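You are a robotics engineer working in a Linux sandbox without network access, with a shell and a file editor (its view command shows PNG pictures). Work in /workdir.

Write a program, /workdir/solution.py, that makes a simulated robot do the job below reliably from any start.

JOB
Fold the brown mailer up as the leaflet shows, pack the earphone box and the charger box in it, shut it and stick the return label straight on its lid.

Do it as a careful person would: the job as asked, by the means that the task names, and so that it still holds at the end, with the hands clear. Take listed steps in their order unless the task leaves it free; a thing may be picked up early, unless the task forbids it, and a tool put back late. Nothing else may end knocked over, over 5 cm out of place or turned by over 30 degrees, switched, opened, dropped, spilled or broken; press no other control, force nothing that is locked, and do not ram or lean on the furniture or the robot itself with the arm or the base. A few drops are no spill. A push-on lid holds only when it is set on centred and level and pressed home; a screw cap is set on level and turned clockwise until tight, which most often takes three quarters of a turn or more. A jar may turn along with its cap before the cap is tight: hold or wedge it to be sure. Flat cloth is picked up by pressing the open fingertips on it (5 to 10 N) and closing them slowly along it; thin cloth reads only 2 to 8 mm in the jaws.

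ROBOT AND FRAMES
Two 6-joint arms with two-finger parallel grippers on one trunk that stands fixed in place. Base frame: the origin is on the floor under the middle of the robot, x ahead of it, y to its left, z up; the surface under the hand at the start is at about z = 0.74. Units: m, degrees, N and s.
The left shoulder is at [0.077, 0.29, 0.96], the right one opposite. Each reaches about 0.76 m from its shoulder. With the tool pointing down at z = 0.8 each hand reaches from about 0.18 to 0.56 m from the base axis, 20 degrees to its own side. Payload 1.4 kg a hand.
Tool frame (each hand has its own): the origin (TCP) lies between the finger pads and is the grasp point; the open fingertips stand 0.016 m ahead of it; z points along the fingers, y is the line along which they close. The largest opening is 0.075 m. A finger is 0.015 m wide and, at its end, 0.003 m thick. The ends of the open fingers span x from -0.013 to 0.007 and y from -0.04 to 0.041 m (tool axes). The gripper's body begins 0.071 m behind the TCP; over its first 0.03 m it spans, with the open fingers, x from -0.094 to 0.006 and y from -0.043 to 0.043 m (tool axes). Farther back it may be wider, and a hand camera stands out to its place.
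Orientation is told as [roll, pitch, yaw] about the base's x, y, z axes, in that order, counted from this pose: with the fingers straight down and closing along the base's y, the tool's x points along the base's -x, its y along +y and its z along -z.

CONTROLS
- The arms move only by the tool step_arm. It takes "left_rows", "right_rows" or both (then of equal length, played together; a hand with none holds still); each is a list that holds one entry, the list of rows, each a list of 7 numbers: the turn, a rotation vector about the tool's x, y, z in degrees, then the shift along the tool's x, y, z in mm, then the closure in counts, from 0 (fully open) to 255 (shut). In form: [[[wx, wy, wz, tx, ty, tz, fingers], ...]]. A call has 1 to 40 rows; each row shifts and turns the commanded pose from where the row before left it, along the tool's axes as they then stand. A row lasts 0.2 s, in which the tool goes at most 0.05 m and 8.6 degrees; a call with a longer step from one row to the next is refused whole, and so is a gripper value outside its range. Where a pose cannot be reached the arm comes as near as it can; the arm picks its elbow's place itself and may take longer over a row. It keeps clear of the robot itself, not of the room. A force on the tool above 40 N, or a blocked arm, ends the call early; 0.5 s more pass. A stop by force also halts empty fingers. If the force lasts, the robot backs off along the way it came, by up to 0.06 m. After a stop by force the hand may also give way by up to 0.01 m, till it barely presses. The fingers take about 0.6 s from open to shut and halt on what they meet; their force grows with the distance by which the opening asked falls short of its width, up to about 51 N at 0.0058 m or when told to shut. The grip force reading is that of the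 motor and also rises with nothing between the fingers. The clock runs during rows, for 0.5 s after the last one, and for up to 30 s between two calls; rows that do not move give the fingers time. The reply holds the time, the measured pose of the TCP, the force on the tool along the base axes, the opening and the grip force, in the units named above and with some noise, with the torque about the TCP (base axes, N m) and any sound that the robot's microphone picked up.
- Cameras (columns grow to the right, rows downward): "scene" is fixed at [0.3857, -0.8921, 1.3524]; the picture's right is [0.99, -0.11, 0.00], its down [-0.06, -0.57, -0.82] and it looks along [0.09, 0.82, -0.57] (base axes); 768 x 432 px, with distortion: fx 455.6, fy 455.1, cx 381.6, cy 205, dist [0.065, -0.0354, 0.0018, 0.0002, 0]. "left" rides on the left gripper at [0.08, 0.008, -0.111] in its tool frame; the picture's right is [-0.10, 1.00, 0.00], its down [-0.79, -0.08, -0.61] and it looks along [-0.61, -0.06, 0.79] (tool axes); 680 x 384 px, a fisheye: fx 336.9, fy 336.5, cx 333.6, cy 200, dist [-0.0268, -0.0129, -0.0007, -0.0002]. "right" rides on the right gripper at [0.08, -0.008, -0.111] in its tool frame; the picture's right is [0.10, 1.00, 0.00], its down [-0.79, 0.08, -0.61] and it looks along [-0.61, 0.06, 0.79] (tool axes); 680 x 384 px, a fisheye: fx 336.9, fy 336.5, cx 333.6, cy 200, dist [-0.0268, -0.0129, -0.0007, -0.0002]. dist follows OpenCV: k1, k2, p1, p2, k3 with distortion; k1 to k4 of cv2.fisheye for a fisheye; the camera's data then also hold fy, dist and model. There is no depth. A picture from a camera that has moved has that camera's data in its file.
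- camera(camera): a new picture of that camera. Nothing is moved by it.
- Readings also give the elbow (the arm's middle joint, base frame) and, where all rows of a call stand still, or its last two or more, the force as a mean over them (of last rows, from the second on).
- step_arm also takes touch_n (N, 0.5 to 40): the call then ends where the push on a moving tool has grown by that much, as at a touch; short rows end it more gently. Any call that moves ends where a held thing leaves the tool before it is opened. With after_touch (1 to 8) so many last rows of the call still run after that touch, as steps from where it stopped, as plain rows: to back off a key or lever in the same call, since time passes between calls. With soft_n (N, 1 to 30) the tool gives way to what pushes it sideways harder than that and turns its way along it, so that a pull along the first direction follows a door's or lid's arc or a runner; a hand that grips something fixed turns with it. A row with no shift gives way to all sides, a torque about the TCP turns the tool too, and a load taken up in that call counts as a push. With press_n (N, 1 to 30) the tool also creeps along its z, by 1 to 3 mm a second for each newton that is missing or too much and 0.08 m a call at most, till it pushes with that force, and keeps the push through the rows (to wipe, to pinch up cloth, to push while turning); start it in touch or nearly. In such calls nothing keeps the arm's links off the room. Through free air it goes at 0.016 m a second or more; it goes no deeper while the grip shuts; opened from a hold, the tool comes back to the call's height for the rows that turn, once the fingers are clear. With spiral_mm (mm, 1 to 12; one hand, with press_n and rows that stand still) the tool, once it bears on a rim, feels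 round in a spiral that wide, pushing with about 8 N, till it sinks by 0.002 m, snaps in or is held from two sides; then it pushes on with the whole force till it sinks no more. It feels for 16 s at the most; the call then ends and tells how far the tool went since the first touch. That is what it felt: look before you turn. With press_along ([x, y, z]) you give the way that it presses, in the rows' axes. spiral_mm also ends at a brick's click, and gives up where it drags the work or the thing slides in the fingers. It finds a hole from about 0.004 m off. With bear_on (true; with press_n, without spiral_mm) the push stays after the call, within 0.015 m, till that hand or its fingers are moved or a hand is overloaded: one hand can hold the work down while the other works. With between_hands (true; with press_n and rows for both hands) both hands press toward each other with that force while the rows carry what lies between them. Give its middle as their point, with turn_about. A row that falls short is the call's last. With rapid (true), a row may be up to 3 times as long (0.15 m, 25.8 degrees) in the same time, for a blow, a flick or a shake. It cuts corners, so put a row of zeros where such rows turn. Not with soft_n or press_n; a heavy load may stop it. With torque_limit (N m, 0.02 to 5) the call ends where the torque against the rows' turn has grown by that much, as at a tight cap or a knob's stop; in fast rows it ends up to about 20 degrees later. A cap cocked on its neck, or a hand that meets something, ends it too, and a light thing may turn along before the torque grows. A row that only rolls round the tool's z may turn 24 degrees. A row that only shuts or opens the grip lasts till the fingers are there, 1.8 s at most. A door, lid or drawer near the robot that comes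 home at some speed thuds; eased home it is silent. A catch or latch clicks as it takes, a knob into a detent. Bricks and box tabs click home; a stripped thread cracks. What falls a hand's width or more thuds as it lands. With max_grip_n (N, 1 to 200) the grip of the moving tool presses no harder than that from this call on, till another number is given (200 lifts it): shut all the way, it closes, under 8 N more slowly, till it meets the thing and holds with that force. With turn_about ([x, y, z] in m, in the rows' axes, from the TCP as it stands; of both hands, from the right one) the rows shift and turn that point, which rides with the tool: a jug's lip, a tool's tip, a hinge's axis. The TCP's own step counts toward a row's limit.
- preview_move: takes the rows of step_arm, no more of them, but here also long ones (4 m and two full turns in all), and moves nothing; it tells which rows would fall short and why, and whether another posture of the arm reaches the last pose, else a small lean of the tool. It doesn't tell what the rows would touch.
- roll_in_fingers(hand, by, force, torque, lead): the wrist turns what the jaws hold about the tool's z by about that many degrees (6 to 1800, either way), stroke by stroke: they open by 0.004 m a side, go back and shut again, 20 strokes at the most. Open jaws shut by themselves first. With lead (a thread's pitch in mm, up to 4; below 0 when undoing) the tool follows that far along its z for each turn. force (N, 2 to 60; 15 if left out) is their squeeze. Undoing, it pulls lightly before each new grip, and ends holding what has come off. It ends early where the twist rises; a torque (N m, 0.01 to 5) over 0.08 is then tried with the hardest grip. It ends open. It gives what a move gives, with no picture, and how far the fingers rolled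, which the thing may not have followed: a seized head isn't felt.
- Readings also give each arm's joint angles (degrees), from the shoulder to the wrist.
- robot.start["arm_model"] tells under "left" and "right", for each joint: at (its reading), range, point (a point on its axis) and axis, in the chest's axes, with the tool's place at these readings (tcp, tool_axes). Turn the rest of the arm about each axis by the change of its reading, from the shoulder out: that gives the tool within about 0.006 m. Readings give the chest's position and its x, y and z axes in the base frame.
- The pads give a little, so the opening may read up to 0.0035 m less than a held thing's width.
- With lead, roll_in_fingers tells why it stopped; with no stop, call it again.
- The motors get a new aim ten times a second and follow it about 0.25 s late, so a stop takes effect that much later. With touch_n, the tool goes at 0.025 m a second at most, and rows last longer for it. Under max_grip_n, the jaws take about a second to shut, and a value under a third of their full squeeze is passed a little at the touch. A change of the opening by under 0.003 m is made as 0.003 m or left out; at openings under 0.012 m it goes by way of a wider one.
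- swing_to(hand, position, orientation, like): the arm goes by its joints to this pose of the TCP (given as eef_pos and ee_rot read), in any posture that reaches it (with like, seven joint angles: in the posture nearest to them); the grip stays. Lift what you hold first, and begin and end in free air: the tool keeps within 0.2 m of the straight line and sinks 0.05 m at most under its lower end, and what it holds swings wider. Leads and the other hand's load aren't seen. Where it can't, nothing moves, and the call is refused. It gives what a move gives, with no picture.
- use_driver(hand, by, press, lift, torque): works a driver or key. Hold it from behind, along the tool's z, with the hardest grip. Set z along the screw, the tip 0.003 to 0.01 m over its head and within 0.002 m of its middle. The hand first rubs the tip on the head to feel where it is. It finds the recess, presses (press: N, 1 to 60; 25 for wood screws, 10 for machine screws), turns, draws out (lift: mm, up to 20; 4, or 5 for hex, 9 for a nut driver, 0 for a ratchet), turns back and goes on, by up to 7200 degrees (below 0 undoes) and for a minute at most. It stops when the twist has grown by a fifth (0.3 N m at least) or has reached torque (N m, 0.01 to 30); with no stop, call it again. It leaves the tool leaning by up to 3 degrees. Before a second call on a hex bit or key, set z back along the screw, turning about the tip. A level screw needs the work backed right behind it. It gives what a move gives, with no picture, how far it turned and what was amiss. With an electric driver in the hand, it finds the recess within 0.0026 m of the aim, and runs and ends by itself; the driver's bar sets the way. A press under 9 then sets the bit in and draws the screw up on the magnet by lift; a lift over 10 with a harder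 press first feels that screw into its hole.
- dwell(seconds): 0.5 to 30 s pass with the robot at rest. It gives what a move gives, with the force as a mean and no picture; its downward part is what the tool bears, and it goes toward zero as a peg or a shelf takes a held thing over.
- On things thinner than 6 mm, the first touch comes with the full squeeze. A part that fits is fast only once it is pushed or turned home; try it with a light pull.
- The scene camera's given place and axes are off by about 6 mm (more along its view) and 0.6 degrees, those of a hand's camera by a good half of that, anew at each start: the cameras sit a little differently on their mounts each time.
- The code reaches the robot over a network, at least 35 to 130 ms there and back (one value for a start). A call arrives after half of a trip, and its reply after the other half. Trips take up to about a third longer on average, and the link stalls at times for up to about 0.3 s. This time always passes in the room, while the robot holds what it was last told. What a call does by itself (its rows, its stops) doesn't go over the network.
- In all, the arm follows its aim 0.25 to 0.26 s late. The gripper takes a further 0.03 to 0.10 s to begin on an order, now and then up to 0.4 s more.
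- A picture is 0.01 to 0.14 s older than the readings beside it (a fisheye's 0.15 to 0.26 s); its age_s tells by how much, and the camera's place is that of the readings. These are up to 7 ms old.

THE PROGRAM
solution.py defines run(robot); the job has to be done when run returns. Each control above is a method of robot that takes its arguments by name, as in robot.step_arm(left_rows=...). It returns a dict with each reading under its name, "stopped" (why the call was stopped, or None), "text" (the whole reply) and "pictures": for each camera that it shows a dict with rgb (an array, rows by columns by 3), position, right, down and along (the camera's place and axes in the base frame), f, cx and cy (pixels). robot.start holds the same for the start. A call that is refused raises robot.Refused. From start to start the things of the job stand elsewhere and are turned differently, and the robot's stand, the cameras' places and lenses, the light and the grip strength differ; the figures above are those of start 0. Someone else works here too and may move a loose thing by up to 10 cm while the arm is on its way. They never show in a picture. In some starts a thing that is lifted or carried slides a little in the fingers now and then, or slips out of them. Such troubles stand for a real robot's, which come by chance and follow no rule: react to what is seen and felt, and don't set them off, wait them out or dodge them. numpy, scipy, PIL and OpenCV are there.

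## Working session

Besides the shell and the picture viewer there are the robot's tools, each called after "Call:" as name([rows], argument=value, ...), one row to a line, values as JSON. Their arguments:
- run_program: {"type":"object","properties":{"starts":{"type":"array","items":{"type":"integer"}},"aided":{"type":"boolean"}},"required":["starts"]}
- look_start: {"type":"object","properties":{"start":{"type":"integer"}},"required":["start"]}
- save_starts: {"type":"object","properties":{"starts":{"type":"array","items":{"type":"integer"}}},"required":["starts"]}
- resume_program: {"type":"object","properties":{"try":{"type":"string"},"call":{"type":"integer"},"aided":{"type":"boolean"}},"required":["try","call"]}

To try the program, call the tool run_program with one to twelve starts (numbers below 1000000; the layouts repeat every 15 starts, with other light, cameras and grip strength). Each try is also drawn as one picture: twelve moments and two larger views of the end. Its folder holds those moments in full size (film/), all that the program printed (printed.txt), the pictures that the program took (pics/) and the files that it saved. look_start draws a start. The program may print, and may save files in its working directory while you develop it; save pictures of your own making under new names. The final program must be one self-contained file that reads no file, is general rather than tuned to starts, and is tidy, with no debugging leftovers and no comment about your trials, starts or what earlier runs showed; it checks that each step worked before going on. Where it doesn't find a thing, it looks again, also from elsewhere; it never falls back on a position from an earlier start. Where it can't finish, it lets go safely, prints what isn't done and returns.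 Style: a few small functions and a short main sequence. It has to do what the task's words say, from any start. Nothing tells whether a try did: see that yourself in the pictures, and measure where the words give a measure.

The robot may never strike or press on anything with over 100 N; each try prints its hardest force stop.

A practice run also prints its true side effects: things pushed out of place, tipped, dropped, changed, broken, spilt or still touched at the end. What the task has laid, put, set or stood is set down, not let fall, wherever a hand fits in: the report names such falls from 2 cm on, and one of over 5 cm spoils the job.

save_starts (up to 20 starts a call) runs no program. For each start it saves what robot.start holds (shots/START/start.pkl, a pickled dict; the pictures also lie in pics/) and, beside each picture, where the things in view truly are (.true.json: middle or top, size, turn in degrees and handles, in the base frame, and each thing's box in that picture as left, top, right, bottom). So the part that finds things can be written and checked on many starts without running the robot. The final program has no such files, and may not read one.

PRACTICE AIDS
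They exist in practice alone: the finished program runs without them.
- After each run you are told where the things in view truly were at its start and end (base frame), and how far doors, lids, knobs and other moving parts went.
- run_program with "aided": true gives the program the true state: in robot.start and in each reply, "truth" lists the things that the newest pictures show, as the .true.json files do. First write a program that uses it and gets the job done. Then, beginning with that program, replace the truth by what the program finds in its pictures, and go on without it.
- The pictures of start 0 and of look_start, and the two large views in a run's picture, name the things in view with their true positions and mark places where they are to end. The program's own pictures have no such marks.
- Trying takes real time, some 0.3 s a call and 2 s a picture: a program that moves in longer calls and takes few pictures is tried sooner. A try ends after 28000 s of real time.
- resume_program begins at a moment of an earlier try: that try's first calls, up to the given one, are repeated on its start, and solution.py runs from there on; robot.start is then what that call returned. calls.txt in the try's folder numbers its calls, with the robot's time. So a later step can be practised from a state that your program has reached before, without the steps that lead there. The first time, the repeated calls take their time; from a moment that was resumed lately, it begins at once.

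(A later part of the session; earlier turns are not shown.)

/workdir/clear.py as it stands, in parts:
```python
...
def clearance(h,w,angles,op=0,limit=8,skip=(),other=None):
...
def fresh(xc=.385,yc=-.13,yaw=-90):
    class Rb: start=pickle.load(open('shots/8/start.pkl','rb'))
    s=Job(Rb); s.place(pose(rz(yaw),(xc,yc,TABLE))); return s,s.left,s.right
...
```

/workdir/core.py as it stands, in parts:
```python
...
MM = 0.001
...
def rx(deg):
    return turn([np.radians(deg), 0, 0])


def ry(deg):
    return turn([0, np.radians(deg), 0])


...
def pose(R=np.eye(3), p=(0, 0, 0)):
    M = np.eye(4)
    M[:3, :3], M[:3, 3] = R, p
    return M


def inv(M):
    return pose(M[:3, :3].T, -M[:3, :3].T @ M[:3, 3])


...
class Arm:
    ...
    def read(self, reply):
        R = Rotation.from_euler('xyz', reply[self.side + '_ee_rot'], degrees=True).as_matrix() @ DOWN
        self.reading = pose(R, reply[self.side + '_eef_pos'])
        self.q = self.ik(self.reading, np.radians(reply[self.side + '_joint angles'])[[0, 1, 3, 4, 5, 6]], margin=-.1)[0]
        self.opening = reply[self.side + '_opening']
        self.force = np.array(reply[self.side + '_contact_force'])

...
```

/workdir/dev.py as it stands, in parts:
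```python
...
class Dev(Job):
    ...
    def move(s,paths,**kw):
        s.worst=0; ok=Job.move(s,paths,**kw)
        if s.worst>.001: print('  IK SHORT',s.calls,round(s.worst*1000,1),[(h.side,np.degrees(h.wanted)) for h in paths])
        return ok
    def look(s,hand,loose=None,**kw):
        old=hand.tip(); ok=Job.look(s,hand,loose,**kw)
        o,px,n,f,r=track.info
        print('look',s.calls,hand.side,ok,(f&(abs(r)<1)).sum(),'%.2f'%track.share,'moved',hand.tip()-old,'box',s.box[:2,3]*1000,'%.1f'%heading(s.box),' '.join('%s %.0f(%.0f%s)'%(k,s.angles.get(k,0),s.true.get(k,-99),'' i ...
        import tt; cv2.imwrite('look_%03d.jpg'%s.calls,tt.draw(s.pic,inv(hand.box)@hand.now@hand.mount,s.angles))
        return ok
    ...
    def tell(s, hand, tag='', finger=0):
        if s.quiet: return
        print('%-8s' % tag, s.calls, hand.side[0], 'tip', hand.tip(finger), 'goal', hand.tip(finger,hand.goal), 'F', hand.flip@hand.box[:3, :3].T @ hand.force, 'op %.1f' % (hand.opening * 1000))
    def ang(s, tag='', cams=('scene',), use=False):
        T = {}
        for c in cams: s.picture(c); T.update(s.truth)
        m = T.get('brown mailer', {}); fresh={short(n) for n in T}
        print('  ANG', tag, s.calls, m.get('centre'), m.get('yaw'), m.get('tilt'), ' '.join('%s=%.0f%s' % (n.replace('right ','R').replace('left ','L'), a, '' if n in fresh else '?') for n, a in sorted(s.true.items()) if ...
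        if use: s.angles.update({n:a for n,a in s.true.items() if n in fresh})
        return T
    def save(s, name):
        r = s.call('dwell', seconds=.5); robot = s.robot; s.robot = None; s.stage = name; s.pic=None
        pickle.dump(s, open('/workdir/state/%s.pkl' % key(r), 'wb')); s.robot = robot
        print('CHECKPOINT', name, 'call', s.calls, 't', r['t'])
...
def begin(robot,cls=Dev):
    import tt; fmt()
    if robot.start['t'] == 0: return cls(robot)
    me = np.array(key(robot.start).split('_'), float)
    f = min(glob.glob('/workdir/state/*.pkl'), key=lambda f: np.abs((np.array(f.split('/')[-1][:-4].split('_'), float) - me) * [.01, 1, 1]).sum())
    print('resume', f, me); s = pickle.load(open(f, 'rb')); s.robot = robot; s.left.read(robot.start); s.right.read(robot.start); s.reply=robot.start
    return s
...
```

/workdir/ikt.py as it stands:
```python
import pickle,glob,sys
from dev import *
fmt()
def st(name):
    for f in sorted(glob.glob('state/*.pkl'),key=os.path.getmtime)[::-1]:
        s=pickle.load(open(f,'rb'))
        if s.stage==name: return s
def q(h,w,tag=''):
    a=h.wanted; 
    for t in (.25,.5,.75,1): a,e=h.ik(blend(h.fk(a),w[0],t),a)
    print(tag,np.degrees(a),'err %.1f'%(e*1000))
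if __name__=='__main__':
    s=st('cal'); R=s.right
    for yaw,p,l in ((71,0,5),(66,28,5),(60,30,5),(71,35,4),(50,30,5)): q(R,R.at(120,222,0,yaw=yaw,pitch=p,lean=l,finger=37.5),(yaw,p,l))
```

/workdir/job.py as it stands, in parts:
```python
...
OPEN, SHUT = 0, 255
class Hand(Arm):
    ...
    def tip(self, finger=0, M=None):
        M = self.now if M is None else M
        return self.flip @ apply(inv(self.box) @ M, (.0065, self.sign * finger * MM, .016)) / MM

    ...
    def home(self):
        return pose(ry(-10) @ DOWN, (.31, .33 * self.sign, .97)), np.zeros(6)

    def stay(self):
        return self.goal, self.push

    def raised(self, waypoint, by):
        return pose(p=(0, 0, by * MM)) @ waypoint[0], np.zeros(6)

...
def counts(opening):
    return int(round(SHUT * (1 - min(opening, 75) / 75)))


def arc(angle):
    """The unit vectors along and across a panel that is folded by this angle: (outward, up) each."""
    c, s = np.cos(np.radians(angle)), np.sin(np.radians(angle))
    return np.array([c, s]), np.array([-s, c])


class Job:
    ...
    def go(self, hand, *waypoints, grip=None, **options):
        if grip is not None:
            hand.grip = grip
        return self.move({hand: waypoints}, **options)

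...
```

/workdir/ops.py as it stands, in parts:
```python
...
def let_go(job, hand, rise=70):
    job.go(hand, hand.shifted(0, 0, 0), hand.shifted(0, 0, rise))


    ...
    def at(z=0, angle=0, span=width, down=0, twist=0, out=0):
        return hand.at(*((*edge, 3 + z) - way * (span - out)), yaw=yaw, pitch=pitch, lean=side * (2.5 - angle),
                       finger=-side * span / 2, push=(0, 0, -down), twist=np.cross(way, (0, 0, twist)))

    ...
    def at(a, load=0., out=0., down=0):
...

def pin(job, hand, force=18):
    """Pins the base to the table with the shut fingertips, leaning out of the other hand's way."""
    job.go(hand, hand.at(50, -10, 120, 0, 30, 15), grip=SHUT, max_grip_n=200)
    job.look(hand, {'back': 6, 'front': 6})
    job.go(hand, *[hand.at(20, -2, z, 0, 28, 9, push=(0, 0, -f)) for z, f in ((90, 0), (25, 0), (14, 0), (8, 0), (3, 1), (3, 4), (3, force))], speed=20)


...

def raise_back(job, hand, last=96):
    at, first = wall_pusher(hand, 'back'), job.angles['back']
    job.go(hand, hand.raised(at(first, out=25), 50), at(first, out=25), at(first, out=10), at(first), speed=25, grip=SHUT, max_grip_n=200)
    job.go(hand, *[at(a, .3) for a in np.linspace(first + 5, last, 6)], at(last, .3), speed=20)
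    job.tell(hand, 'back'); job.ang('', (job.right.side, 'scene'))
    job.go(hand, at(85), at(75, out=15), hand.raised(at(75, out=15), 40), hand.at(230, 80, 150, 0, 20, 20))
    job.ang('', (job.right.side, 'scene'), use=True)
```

```bash
cd /workdir
cat > t2.py <<'E'
from clear import *
s,L,R=fresh(.375,-.19)
A={'front':75,'back':80,**{f'{a} {b} ear':80 for a in('left','right') for b in('front','back')}}
P=(R.at(24,-2,3,0,28,11),0)
for h in (L,R):
  for pitch in (0,10,20):
    for top in (0,32,38,44):
        w=h.at(167,-37,3,0,pitch,2.5-top,-33.2)
        print(pitch,top,clearance(h,w,{**A,h.side+' inner':top},66,other=P if h is L else None,limit=14,skip=[h.side+' '+n for n in('inner','top','outer')]))
E
python t2.py
```

```text
0 0 q[41 49 88 42 88 41] 
0 32 q[ 49  73  41  86 109  52] SHORT 3 lid 5@z173[t-110,-182]; flap 6@z180[t-110,-189]; Lfront ear 6@z62[t-9,-65]; Lback ear 7@z62[t-53,-65]; Lwing 6@z86[t-94,-84]
0 38 q[ 51  73  41  86 112  54] SHORT 8 back 9@z55[t-96,-65]; lid 4@z161[t-109,-182]; flap 9@z172[t-108,-197]; Lfront ear 1@z55[t-13,-65]; Lback ear 0@z55[t-49,-65]; Lwing 5@z79[t-94,-84]; HAND 23
0 44 q[ 52  73  41  86 114  55] SHORT 13 back 4@z48[t-96,-65]; lid 2@z147[t-109,-182]; Lfront ear -1@z48[t-5,-65]; Lback ear -1@z48[t-72,-65]; Lwing 5@z72[t-94,-84]; HAND 3
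10 0 q[44 42 99 30 95 43] 
10 32 q[ 53  69  49  80 116  54] Lfront ear 5@z65[t-25,-65]; Lback ear 6@z72[t-88,-62]; Lwing 14@z77[t-100,-65]
10 38 q[ 54  73  42  86 119  55] SHORT 3 back 11@z64[t-100,-59]; Lfront ear -1@z59[t-25,-65]; Lback ear -1@z67[t-100,-62]; HAND 30
10 44 q[ 55  73  42  86 121  56] SHORT 8 back 8@z52[t-100,-53]; Lfront ear -1@z49[t-9,-65]; Lback ear -1@z68[t-96,-65]; HAND 9
20 0 q[ 47  37 109  18 103  46] 
20 32 q[ 56  61  65  68 123  54] Lfront ear 5@z69[t-33,-65]; Lback ear 8@z77[t-100,-50]
20 38 q[ 57  69  51  80 126  57] front 13@z51[t6,-65]; Lfront ear -1@z61[t-29,-65]; Lback ear 3@z69[t-100,-50]; HAND 28
20 44 q[ 58  73  44  86 128  58] SHORT 3 front 7@z68[t6,-84]; Lfront ear -1@z63[t-37,-65]; Lback ear 1@z69[t-100,-50]; HAND 9
0 0 q[-17  34 115  31  88 -17] 
0 32 q[  1  33 120  28 119   1] lid 1@z167[t-114,-168]; flap 3@z176[t-114,-182]; Rfront ear 6@z62[t-9,-65]; Rback ear 7@z62[t-53,-65]; Rwing 1@z167[t-114,-168]
0 38 q[  4  35 119  29 125   5] back 9@z55[t-96,-65]; lid -0@z154[t-112,-163]; flap 5@z176[t-111,-197]; Rfront ear 1@z55[t-13,-65]; Rback ear 0@z55[t-49,-65]; Rwing -1@z156[t-113,-156]
0 44 q[  7  37 118  31 131   9] back 4@z48[t-96,-65]; lid -1@z176[t-117,-172]; flap -0@z183[t-118,-179]; Rfront ear -1@z48[t-5,-65]; Rback ear -1@z48[t-72,-65]; Rwing 1@z168[t-117,-166]
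10 0 q[-18  27 127  18  85 -18] 
10 32 q[  1  25 132  12 119  -4] Rfront ear 5@z65[t-25,-65]; Rback ear 6@z72[t-88,-62]; Rwing 14@z77[t-100,-65]
10 38 q[  5  27 131  13 126  -1] back 11@z64[t-100,-59]; Rfront ear -1@z59[t-25,-65]; Rback ear -1@z67[t-100,-62]
10 44 q[  8  30 130  14 132   2] back 8@z52[t-100,-53]; Rfront ear -1@z49[t-9,-65]; Rback ear -1@z68[t-96,-65]
20 0 q[-21  21 138   3  81 -19] 
20 32 q[  1  19 144  -5 118  -9] Rfront ear 5@z69[t-33,-65]; Rback ear 8@z77[t-100,-50]
20 38 q[  6  21 143  -5 125  -8] front 13@z51[t6,-65]; Rfront ear -1@z61[t-29,-65]; Rback ear 3@z69[t-100,-50]
20 44 q[  9  24 142  -5 132  -6] front 7@z68[t6,-84]; Rfront ear -1@z63[t-37,-65]; Rback ear 1@z69[t-100,-50]
```

```bash
cd /workdir; cat > t2.py <<'E'
from clear import *
s,L,R=fresh(.375,-.19)
A={'front':75,'back':80,**{f'{a} {b} ear':80 for a in('left','right') for b in('front','back')}}
P=(R.at(24,-2,3,0,28,11),0)
for h in (L,R):
  for pitch,y in ((32,-32),(42,-32),(32,-48),(42,-48)):
    for top in (0,42,50):
        w=h.at(167,y,3,0,pitch,2.5-top,-33.2)
        print(pitch,y,top,clearance(h,w,{**A,h.side+' inner':top},66,other=P if h is L else None,limit=14,skip=[h.side+' '+n for n in('inner','top','outer')]))
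print(np.degrees(L.range).round().T)
E
python t2.py
```

```text
32 -32 0 q[ 51  34 118   5 113  47] 
32 -32 42 q[ 61  66  60  73 136  57] front 10@z69[t-9,-84]; Lfront ear -1@z55[t-29,-65]; HAND 31
32 -32 50 q[ 62  75  45  86 140  59] SHORT 2 front 1@z59[t-9,-84]; Lfront ear -1@z67[t-19,-84]; Lback ear 11@z64[t-73,-44]; HAND 13
42 -32 0 q[ 55  33 125  -7 122  47] 
42 -32 42 q[ 64  60  74  59 144  55] front 8@z51[t-25,-65]; Lfront ear -1@z57[t-37,-65]
42 -32 50 q[ 65  70  58  76 147  58] front -1@z63[t-29,-84]; Lfront ear -1@z63[t-29,-84]; HAND 17
32 -48 0 q[ 53  32 121   4 114  49] 
32 -48 42 q[ 63  64  63  73 136  59] front 5@z52[t-21,-65]; Lfront ear -1@z57[t-33,-65]; HAND 38
32 -48 50 q[ 64  73  48  86 139  61] SHORT 2 front -1@z65[t-24,-84]; Lfront ear -1@z67[t-44,-67]; HAND 15
42 -48 0 q[ 57  32 127  -7 123  50] 
42 -48 42 q[ 66  59  75  61 144  58] front 1@z57[t-37,-65]; Lfront ear -1@z59[t-41,-65]
42 -48 50 q[ 67  69  60  77 146  61] front -1@z48[t-41,-65]; Lfront ear -1@z68[t-49,-67]; HAND 22
32 -32 0 q[-23  17 149 -16  76 -19] 
32 -32 42 q[  8  21 155 -31 128 -16] front 10@z69[t-9,-84]; Rfront ear -1@z55[t-29,-65]
32 -32 50 q[ 13  26 154 -33 137 -16] front 1@z59[t-9,-84]; Rfront ear -1@z67[t-19,-84]; Rback ear 11@z64[t-73,-44]
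42 -32 0 q[-26  18 159 -35  71 -19] 
42 -32 42 q[  7  26 165 -58 124 -23] front 8@z51[t-25,-65]; Rfront ear -1@z57[t-37,-65]
42 -32 50 q[ 13  32 164 -62 133 -26] front -1@z63[t-29,-84]; Rfront ear -1@z63[t-29,-84]
32 -48 0 q[-25  15 153 -17  75 -20] 
32 -48 42 q[  9  20 159 -33 128 -15] front 5@z52[t-21,-65]; Rfront ear -1@z57[t-33,-65]
32 -48 50 q[ 14  25 158 -34 137 -15] front -1@z65[t-24,-84]; Rfront ear -1@z67[t-44,-67]
42 -48 0 q[-28  17 162 -36  70 -20] 
42 -48 42 q[  8  26 169 -61 124 -23] front 1@z57[t-37,-65]; Rfront ear -1@z59[t-41,-65]
42 -48 50 q[ 14  32 167 -65 134 -25] front -1@z48[t-41,-65]; Rfront ear -1@z68[t-49,-67]
[[-148.  -88.    2.  -88.    2. -118.]
 [ 173.  118.  175.   88.  178.  118.]]
```

```bash
cd /workdir; cp ops.py old/ops_043.py; python - <<'E'
s=open('ops.py').read()
a=s.index('def pin('); b=s.index('def raise_back')
s=s[:a]+'''def on_front(hand, wall=90, tilt=0, up=0, down=0):
    """The waypoint of a pinch on the front wall; the mailer may be tilted about the hand's own side."""
    box = hand.box @ pose(p=(0, 0, up * MM)) @ hinged(ry(-hand.sign * tilt), (-hand.sign * 95, 0, 0))
    return hand.at(50, -56.5, 36, 90, 30, push=(0, 0, -down), box=box @ hinged(rx(90 - wall), (0, -56.5, 1.5)))


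def take_front(job, hand):
    """Pinches the front wall from above."""
    job.go(hand, on_front(hand, 85, up=70), grip=counts(44), max_grip_n=200)
    job.look(hand, {'back': 8, 'front': 8})
    wall = job.angles['front']
    job.go(hand, on_front(hand, wall, up=40), on_front(hand, wall), on_front(hand, wall))
    job.go(hand, *[hand.stay()] * 4, grip=SHUT)
    job.tell(hand, 'pinch')


def roll_side(job, hand, holder):
    """Pushes the side wall up and over the ears, then squeezes its two layers until the tabs are home."""
    def rising(outer, bend, load=0., out=0, opening=0):
        u, n = arc(outer + bend)
        lean = np.interp(outer, [20, 80], [22, 10])
        x, z = (93.3, 1.5) + 70.4 * arc(outer)[0] + 67 * u - 18 * arc(max(outer + bend, 101 - lean))[0] - 1.5 * n + (out, 0)
        force = load * arc(max(outer + bend, 70))[1]
        return hand.at(x, 0, z, 0, 28, lean, -3 - opening / 2, (force[0], 0, force[1]))

    def astride(z, opening, down, inward=0, lean=0):
        return hand.at(95.5, 0, z, 0, 28, lean, opening / 2, (-inward, 0, -down))

    wall = job.angles['front']
    job.go(hand, hand.raised(rising(17, 12, out=35), 50), grip=SHUT)
    job.look(hand)
    job.move({hand: [rising(17, 12, out=35)], holder: [on_front(holder, wall, 9, 10)]}, speed=15, spin=3)
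    job.ang('tilt', (hand.side, 'scene'))
    job.go(hand, rising(17, 12, out=15), rising(17, 12, 1, out=7), rising(17, 12, 2, out=7))
    job.tell(hand, 'hook', -3)
    job.move({hand: [rising(a, 12, 2, out=o) for a, o in ((19, 5), (21, 3), (24, 1), (27, 0), (30, 0), (33, 0), (36, 0))],
              holder: [on_front(holder, w, t, t, d) for w, t, d in ((wall, 6, 0), (wall, 3, 0), (wall, 0, 2), (84, 0, 5), (88, 0, 8), (88, 0, 12))]})
    job.tell(hand, 'half', -3); job.tell(holder); job.ang('', (hand.side,))
    job.go(hand, rising(40, 14, 2, opening=25), rising(44, 14, 2, opening=50), *[rising(a, 14, 1.6, opening=70) for a in (48, 58, 68, 78, 86, 91)], speed=20, grip=counts(70))
    job.tell(hand, 'up', -38); job.ang('', (hand.side,))
    job.go(hand, *[rising(91, b, 2.8, opening=70) for b in range(26, 99, 12)], speed=14)
    job.tell(hand, 'over', -38); job.ang('', (hand.side,))
    for z, opening, lean in ((50, 60, 8), (38, 50, 5), (28, 42, 2), (24, 28, 0), (22, 16, 0)):
        job.go(hand, astride(z, opening, 2.5, lean=lean), astride(z, opening, 2.5, lean=lean), grip=counts(opening))
        job.tell(hand, 'astride', opening / 2); job.ang('', (hand.side,))
    job.go(hand, *[astride(22, 10, 2)] * 4, grip=SHUT, max_grip_n=30)
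    job.tell(hand, 'squeeze', 5); job.ang('', (hand.side,))
    job.go(hand, astride(22, 10, 0), astride(22, 10, 0), astride(110, 10, 0), grip=counts(30))
    job.ang('', (hand.side, 'scene'), use=True)


'''+s[b:]
open('ops.py','w').write(s)
s=open('core.py').read()
s=s.replace('''def inv(M):''','''def hinged(R, point):
    """A turn about a point that is given in mm."""
    return pose(R, (np.eye(3) - R) @ point * MM)


def inv(M):''')
open('core.py','w').write(s)
E
cat > t2.py <<'E'
from clear import *
from ops import *
s,L,R=fresh(.375,-.19)
A={'front':88,'back':80,**{f'{a} {b} ear':80 for a in('left','right') for b in('front','back')}}
for h,o in ((L,R),(R,L)):
    for a in ((76,0,0),(76,9,10),(88,0,0)): print(a,o.tip(0,on_front(o,*a)[0]),clearance(o,on_front(o,*a),{**A,'front':a[0]},3,limit=14))
    P=(on_front(o,88),3)
    print(clearance(h,h.at(95.5,0,28,0,28,2,21),{**A},42,other=P,limit=1),clearance(h,h.at(41,0,66,0,28,10,-38),{**A},70,other=P,limit=1))
E
python t2.py
cat > solution.py <<'E'
import sys; sys.path.insert(0,'/workdir')
from dev import *
from ops import *
def run(robot):
    s=begin(robot); L,R=s.left,s.right; s.quiet=False
    let_go(s,R,110); take_front(s,R); s.save('pinched'); roll_side(s,L,R); s.save('side1')
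E
sed -i "s/print('  ANG', tag, s.calls, m.get('centre'), m.get('yaw'), m.get('tilt'), ' '.join('%s=%.0f%s' % (n.replace('right ','R').replace('left ','L'), a, '' if n in fresh else '?') for n, a in sorted(s.true.items()) if abs(a) > 2.5))/old=getattr(s,'shown',{}); at=(m.get('centre'), m.get('yaw'), m.get('tilt')); print('  ANG', tag, s.calls, at if at!=old.get('at') else '', ' '.join('%s=%.0f' % (n.replace('right ','R').replace('left ','L'), a) for n, a in sorted(s.true.items()) if n in fresh and abs(a-old.get(n,0)) > 1.5)); s.shown={**old,'at':at,**{n:a for n,a in s.true.items() if n in fresh and abs(a-old.get(n,0))>1.5}}/" dev.py; grep -n "ANG" dev.py | cut -c1-80
```

```text
(76, 0, 0) [ 50.  -64.8  35. ] q[  3   3 154   8  61 -86] front -0@z67[t3,-20]
(76, 9, 10) [ 56.  -64.8  51.6] q[ -6   2 151  16  50 -95] front -1@z66[t6,-5]
(88, 0, 0) [ 50.  -57.7  36. ] q[  3  12 139  25  60 -87] front -0@z69[t3,-20]
q[ 56  54  71  37 112  53] Lfront ear -1@z57[t6,-17]; Lback ear -1@z60[t-21,-5]; HAND 34 q[ 54  45  82  28 107  53] HAND 24
(76, 0, 0) [ 50.  -64.8  35. ] q[ 62  42  97   9  87 -31] front -0@z67[t3,-20]
(76, 9, 10) [ 56.  -64.8  51.6] q[ 60  35 108  -4  83 -30] front -1@z66[t6,-5]
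(88, 0, 0) [ 50.  -57.7  36. ] q[ 57  46  86  21  76 -30] front -0@z69[t3,-20]
q[  6  14 141  -3  91   6] Rfront ear -1@z57[t6,-17]; Rback ear -1@z60[t-21,-5]; HAND 34 q[  0   8 140   4  81   5] HAND 24
45:        old=getattr(s,'shown',{}); at=(m.get('centre'), m.get('yaw'), m.get('
```

```bash
cd /workdir; ls; echo; cat solution.py; echo ------; cat core.py
```

```text
__pycache__
clear.py
core.py
dev.py
ikt.py
job.py
model.py
mont.py
old
ops.py
p.sh
pics
runs
search.py
shots
solution.py
start0
state
t1.py
t2.py
top.py
tt.py

import sys; sys.path.insert(0,'/workdir')
from dev import *
from ops import *
def run(robot):
    s=begin(robot); L,R=s.left,s.right; s.quiet=False
    let_go(s,R,110); take_front(s,R); s.save('pinched'); roll_side(s,L,R); s.save('side1')
------
import cv2
import numpy as np
from scipy.optimize import least_squares
from scipy.spatial.transform import Rotation

TABLE = 0.74
CARD = 0.003
MM = 0.001
DOWN = np.diag([-1.0, 1.0, -1.0])
FRICTION = np.radians([.25, .68, .55, .35, .42, .36])
STIFFNESS = np.array([80, 80, 80, 10, 10, 10.])
SAG = np.radians([0, .05, .22, .45, .1, .1])


class Failed(Exception):
    pass


# ---------------------------------------------------------------- geometry

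def turn(vector):
    return cv2.Rodrigues(np.asarray(vector, float))[0]


def turn_of(R):
    return Rotation.from_matrix(R[:3, :3]).as_rotvec()


def rx(deg):
    return turn([np.radians(deg), 0, 0])


def ry(deg):
    return turn([0, np.radians(deg), 0])


def rz(deg):
    return turn([0, 0, np.radians(deg)])


def pose(R=np.eye(3), p=(0, 0, 0)):
    M = np.eye(4)
    M[:3, :3], M[:3, 3] = R, p
    return M


def hinged(R, point):
    """A turn about a point that is given in mm."""
    return pose(R, (np.eye(3) - R) @ point * MM)


def inv(M):
    return pose(M[:3, :3].T, -M[:3, :3].T @ M[:3, 3])


def apply(M, points):
    return np.asarray(points, float) @ M[:3, :3].T + M[:3, 3]


def nudge(M, six):
    return M @ pose(turn(six[3:]), six[:3])


def blend(A, B, t):
    return pose(turn(turn_of(B @ inv(A)) * t) @ A[:3, :3], A[:3, 3] + (B[:3, 3] - A[:3, 3]) * t)


def unit(v):
    v = np.asarray(v, float)
    return v / np.linalg.norm(v, axis=-1, keepdims=True)


def frame(columns):
    U, _, V = np.linalg.svd(np.array(columns, float).T)
    return U @ V


def heading(M):
    return np.degrees(np.arctan2(M[1, 0], M[0, 0]))


def wrap(deg, period=360):
    return (deg + period / 2) % period - period / 2


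# ---------------------------------------------------------------- arms

class Arm:
    """Kinematics of one arm, with the calibration from read to true joint angles."""

    def __init__(self, start, side):
        model, real = start['arm_model'][side], [0, 1, 3, 4, 5, 6]
        chest = np.array(start['chest position'])
        self.side = side
        self.sign = 1 if side == 'left' else -1
        self.q0 = np.radians(model['at'])[real]
        self.range = np.radians(model['range'])[real]
        self.points = np.array(model['point'])[real] + chest
        self.axes = unit(np.array(model['axis'])[real])
        self.tool = pose(frame(model['tool_axes']), model['tcp'] + chest)
        self.offset = np.zeros(6)
        self.grip = 0
        self.q = self.q0
        self.read(start)
        self.mount = self.given_mount = inv(self.reading) @ camera_pose(start['pictures'][side])
        self.take_up()

    def chain(self, q):
        M, axes, points = np.eye(4), [], []
        for axis, point, angle in zip(self.axes, self.points, q - self.q0):
            axes.append(M[:3, :3] @ axis)
            points.append(apply(M, point))
            R = turn(axis * angle)
            M = M @ pose(R, point - R @ point)
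        return M @ self.tool, np.array(axes), np.array(points)

    def fk(self, q):
        return self.chain(q)[0]

    def ik(self, M, q, bias=0.0, margin=.025):
        """Joint angles near q for the tool pose M, and the error that is left (m); the place counts before the turn."""
        weight = np.array([1, 1, 1, .05, .05, .05])
        low, high = self.range[:, 0] + bias + margin, self.range[:, 1] + bias - margin
        q = np.clip(q, low, high)
        for _ in range(40):
            F, axes, points = self.chain(q)
            error = np.r_[M[:3, 3] - F[:3, 3], turn_of(M @ inv(F))] * weight
            J = np.vstack([np.cross(axes, F[:3, 3] - points).T, axes.T]) * weight[:, None]
            for _ in range(2):
                step = np.linalg.solve(J.T @ J + (1e-6 + error @ error) * np.eye(6), J.T @ error)
                J[:, (q <= low) & (step < 0) | (q >= high) & (step > 0)] = 0
            if np.abs(step).max() < 5e-5:
                break
            q = np.clip(q + step * min(1, .5 / np.abs(step).max()), low, high)
        return q, np.linalg.norm(error)

    def bias(self, q):
        """True less read joint angles: the offsets, and the sag under the arm's own weight."""
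        F, axes, p = self.chain(q)
        loads = [((p[1] + p[2]) / 2, 14, 2), ((p[2] + p[3]) / 2, 10, 3), (p[4], 4.5, 4), ((2 * p[5] + F[:3, 3]) / 3, 9, 6)]
        torque = sum((np.cross(at - p, [0, 0, -weight]) * axes).sum(1) * (np.arange(6) < n) for at, weight, n in loads)
        return self.offset + SAG * torque

    def read(self, reply):
        R = Rotation.from_euler('xyz', reply[self.side + '_ee_rot'], degrees=True).as_matrix() @ DOWN
        self.reading = pose(R, reply[self.side + '_eef_pos'])
        self.q = self.ik(self.reading, np.radians(reply[self.side + '_joint angles'])[[0, 1, 3, 4, 5, 6]], margin=-.1)[0]
        self.opening = reply[self.side + '_opening']
        self.force = np.array(reply[self.side + '_contact_force'])

    def take_up(self):
        """Goes on from where the arm stands, when its commanded pose is not known."""
        self.aim, self.wanted, self.lead, self.push = self.reading, self.q, np.zeros(6), np.zeros(6)

    @property
    def now(self):
        return self.fk(self.q + self.bias(self.q))

    @property
    def goal(self):
        return self.fk(self.wanted + self.bias(self.wanted))

    def reaches(self, M, margin=.06):
        return self.ik(M, self.wanted, self.offset, margin)[1] < 2e-4

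    def advance(self, M, push):
        """The step of the command that takes the tool to the true pose M, pushing with that force.

        Each joint is led by its friction."""
        bias = self.bias(self.wanted)
        q, self.shortfall = self.ik(M, self.wanted + bias, bias)
        q = q - bias
        self.lead = np.clip(self.lead + 4 * (q - self.wanted), -FRICTION, FRICTION)
        F, axes, points = self.chain(q)
        load = (np.cross(axes, apply(F, (0, 0, .016)) - points) @ push[:3] + axes @ push[3:]) / STIFFNESS
        aim = self.fk(np.clip(q + self.lead + load, self.range[:, 0] + .01, self.range[:, 1] - .01))
        step = inv(self.aim) @ aim
        self.aim, self.wanted, self.push = aim, q, push
        return step

    def rows(self, step, parts):
        poses = [blend(np.eye(4), step, i / parts) for i in range(parts + 1)]
        steps = [inv(A) @ B for A, B in zip(poses, poses[1:])]
        return [[*np.degrees(turn_of(S)).tolist(), *(S[:3, 3] / MM).tolist(), self.grip] for S in steps]


# ---------------------------------------------------------------- cameras

def camera_pose(picture):
    return pose(frame([picture['right'], picture['down'], picture['along']]), picture['position'])


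def project(picture, camera, points):
    x, y, z = apply(inv(camera), np.atleast_2d(points)).T
    k = picture['dist']
    if picture['model'] == 'fisheye':
        r = np.hypot(x, y) + 1e-12
        angle = np.arctan2(r, z)
        a2 = np.minimum(angle, 1.4) ** 2
        scale = angle * (1 + a2 * (k[0] + a2 * (k[1] + a2 * (k[2] + a2 * k[3])))) / r
        x, y = x * scale, y * scale
    else:
        x, y = x / np.maximum(z, 1e-3), y / np.maximum(z, 1e-3)
        r2 = np.minimum(x * x + y * y, 1.5)
        scale = 1 + r2 * (k[0] + r2 * (k[1] + r2 * k[4]))
        x, y = (x * scale + 2 * k[2] * x * y + k[3] * (r2 + 2 * x * x),
                y * scale + 2 * k[3] * x * y + k[2] * (r2 + 2 * y * y))
    return np.c_[picture['f'] * x + picture['cx'], picture['fy'] * y + picture['cy']]


def rays(picture, camera, pixels):
    K = np.array([[picture['f'], 0, picture['cx']], [0, picture['fy'], picture['cy']], [0, 0, 1]])
    undo = cv2.fisheye.undistortPoints if picture['model'] == 'fisheye' else cv2.undistortPoints
    xy = undo(np.asarray(pixels, float).reshape(-1, 1, 2), K, np.array(picture['dist'], float)).reshape(-1, 2)
    return unit(np.c_[xy, np.ones(len(xy))] @ camera[:3, :3].T)


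def on_level(picture, camera, pixels, z):
    v = rays(picture, camera, pixels)
    return camera[:3, 3] + v * ((z - camera[2, 3]) / v[:, 2:])


def sample(image, pixels):
    pixels = pixels.astype(np.float32)
    return cv2.remap(image, pixels[..., 0], pixels[..., 1], cv2.INTER_LINEAR, borderValue=(np.nan,) * 3)


def mount_shift(picture, arm):
    """How far the hand camera sits from its given place, from where the two fingertips show."""
    grey, zoom, tips = cv2.GaussianBlur(picture['rgb'].astype(np.float32).mean(2), (0, 0), .5), 6, []
    for side in (-1, 1):
        u, v = project(picture, arm.given_mount, [.0065, side * (arm.opening / 2 + MM), .015])[0].astype(int) - (35, 30)
        patch = cv2.resize(grey[v:v + 70, u:u + 70], None, fx=zoom, fy=zoom, interpolation=cv2.INTER_CUBIC)
        dark = patch < (np.percentile(patch, 3) + np.median(patch)) / 2
        _, labels, stats, _ = cv2.connectedComponentsWithStats(dark.astype(np.uint8))
        rows, columns = np.nonzero(labels == 1 + stats[1:, 4].argmax())
        top = np.array([columns[rows < rows.min() + 3 * zoom].mean(), rows.min()])
        tips.append((top + .5) / zoom - .5 + (u, v))
    a, b = rays(picture, arm.given_mount, tips)
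    depth = np.linalg.lstsq(np.c_[-a, b], [0, arm.opening + 3.2 * MM, 0], rcond=None)[0]
    return (.0065, 0, .015) - arm.given_mount[:3, 3] - (a * depth[0] + b * depth[1]) / 2
```

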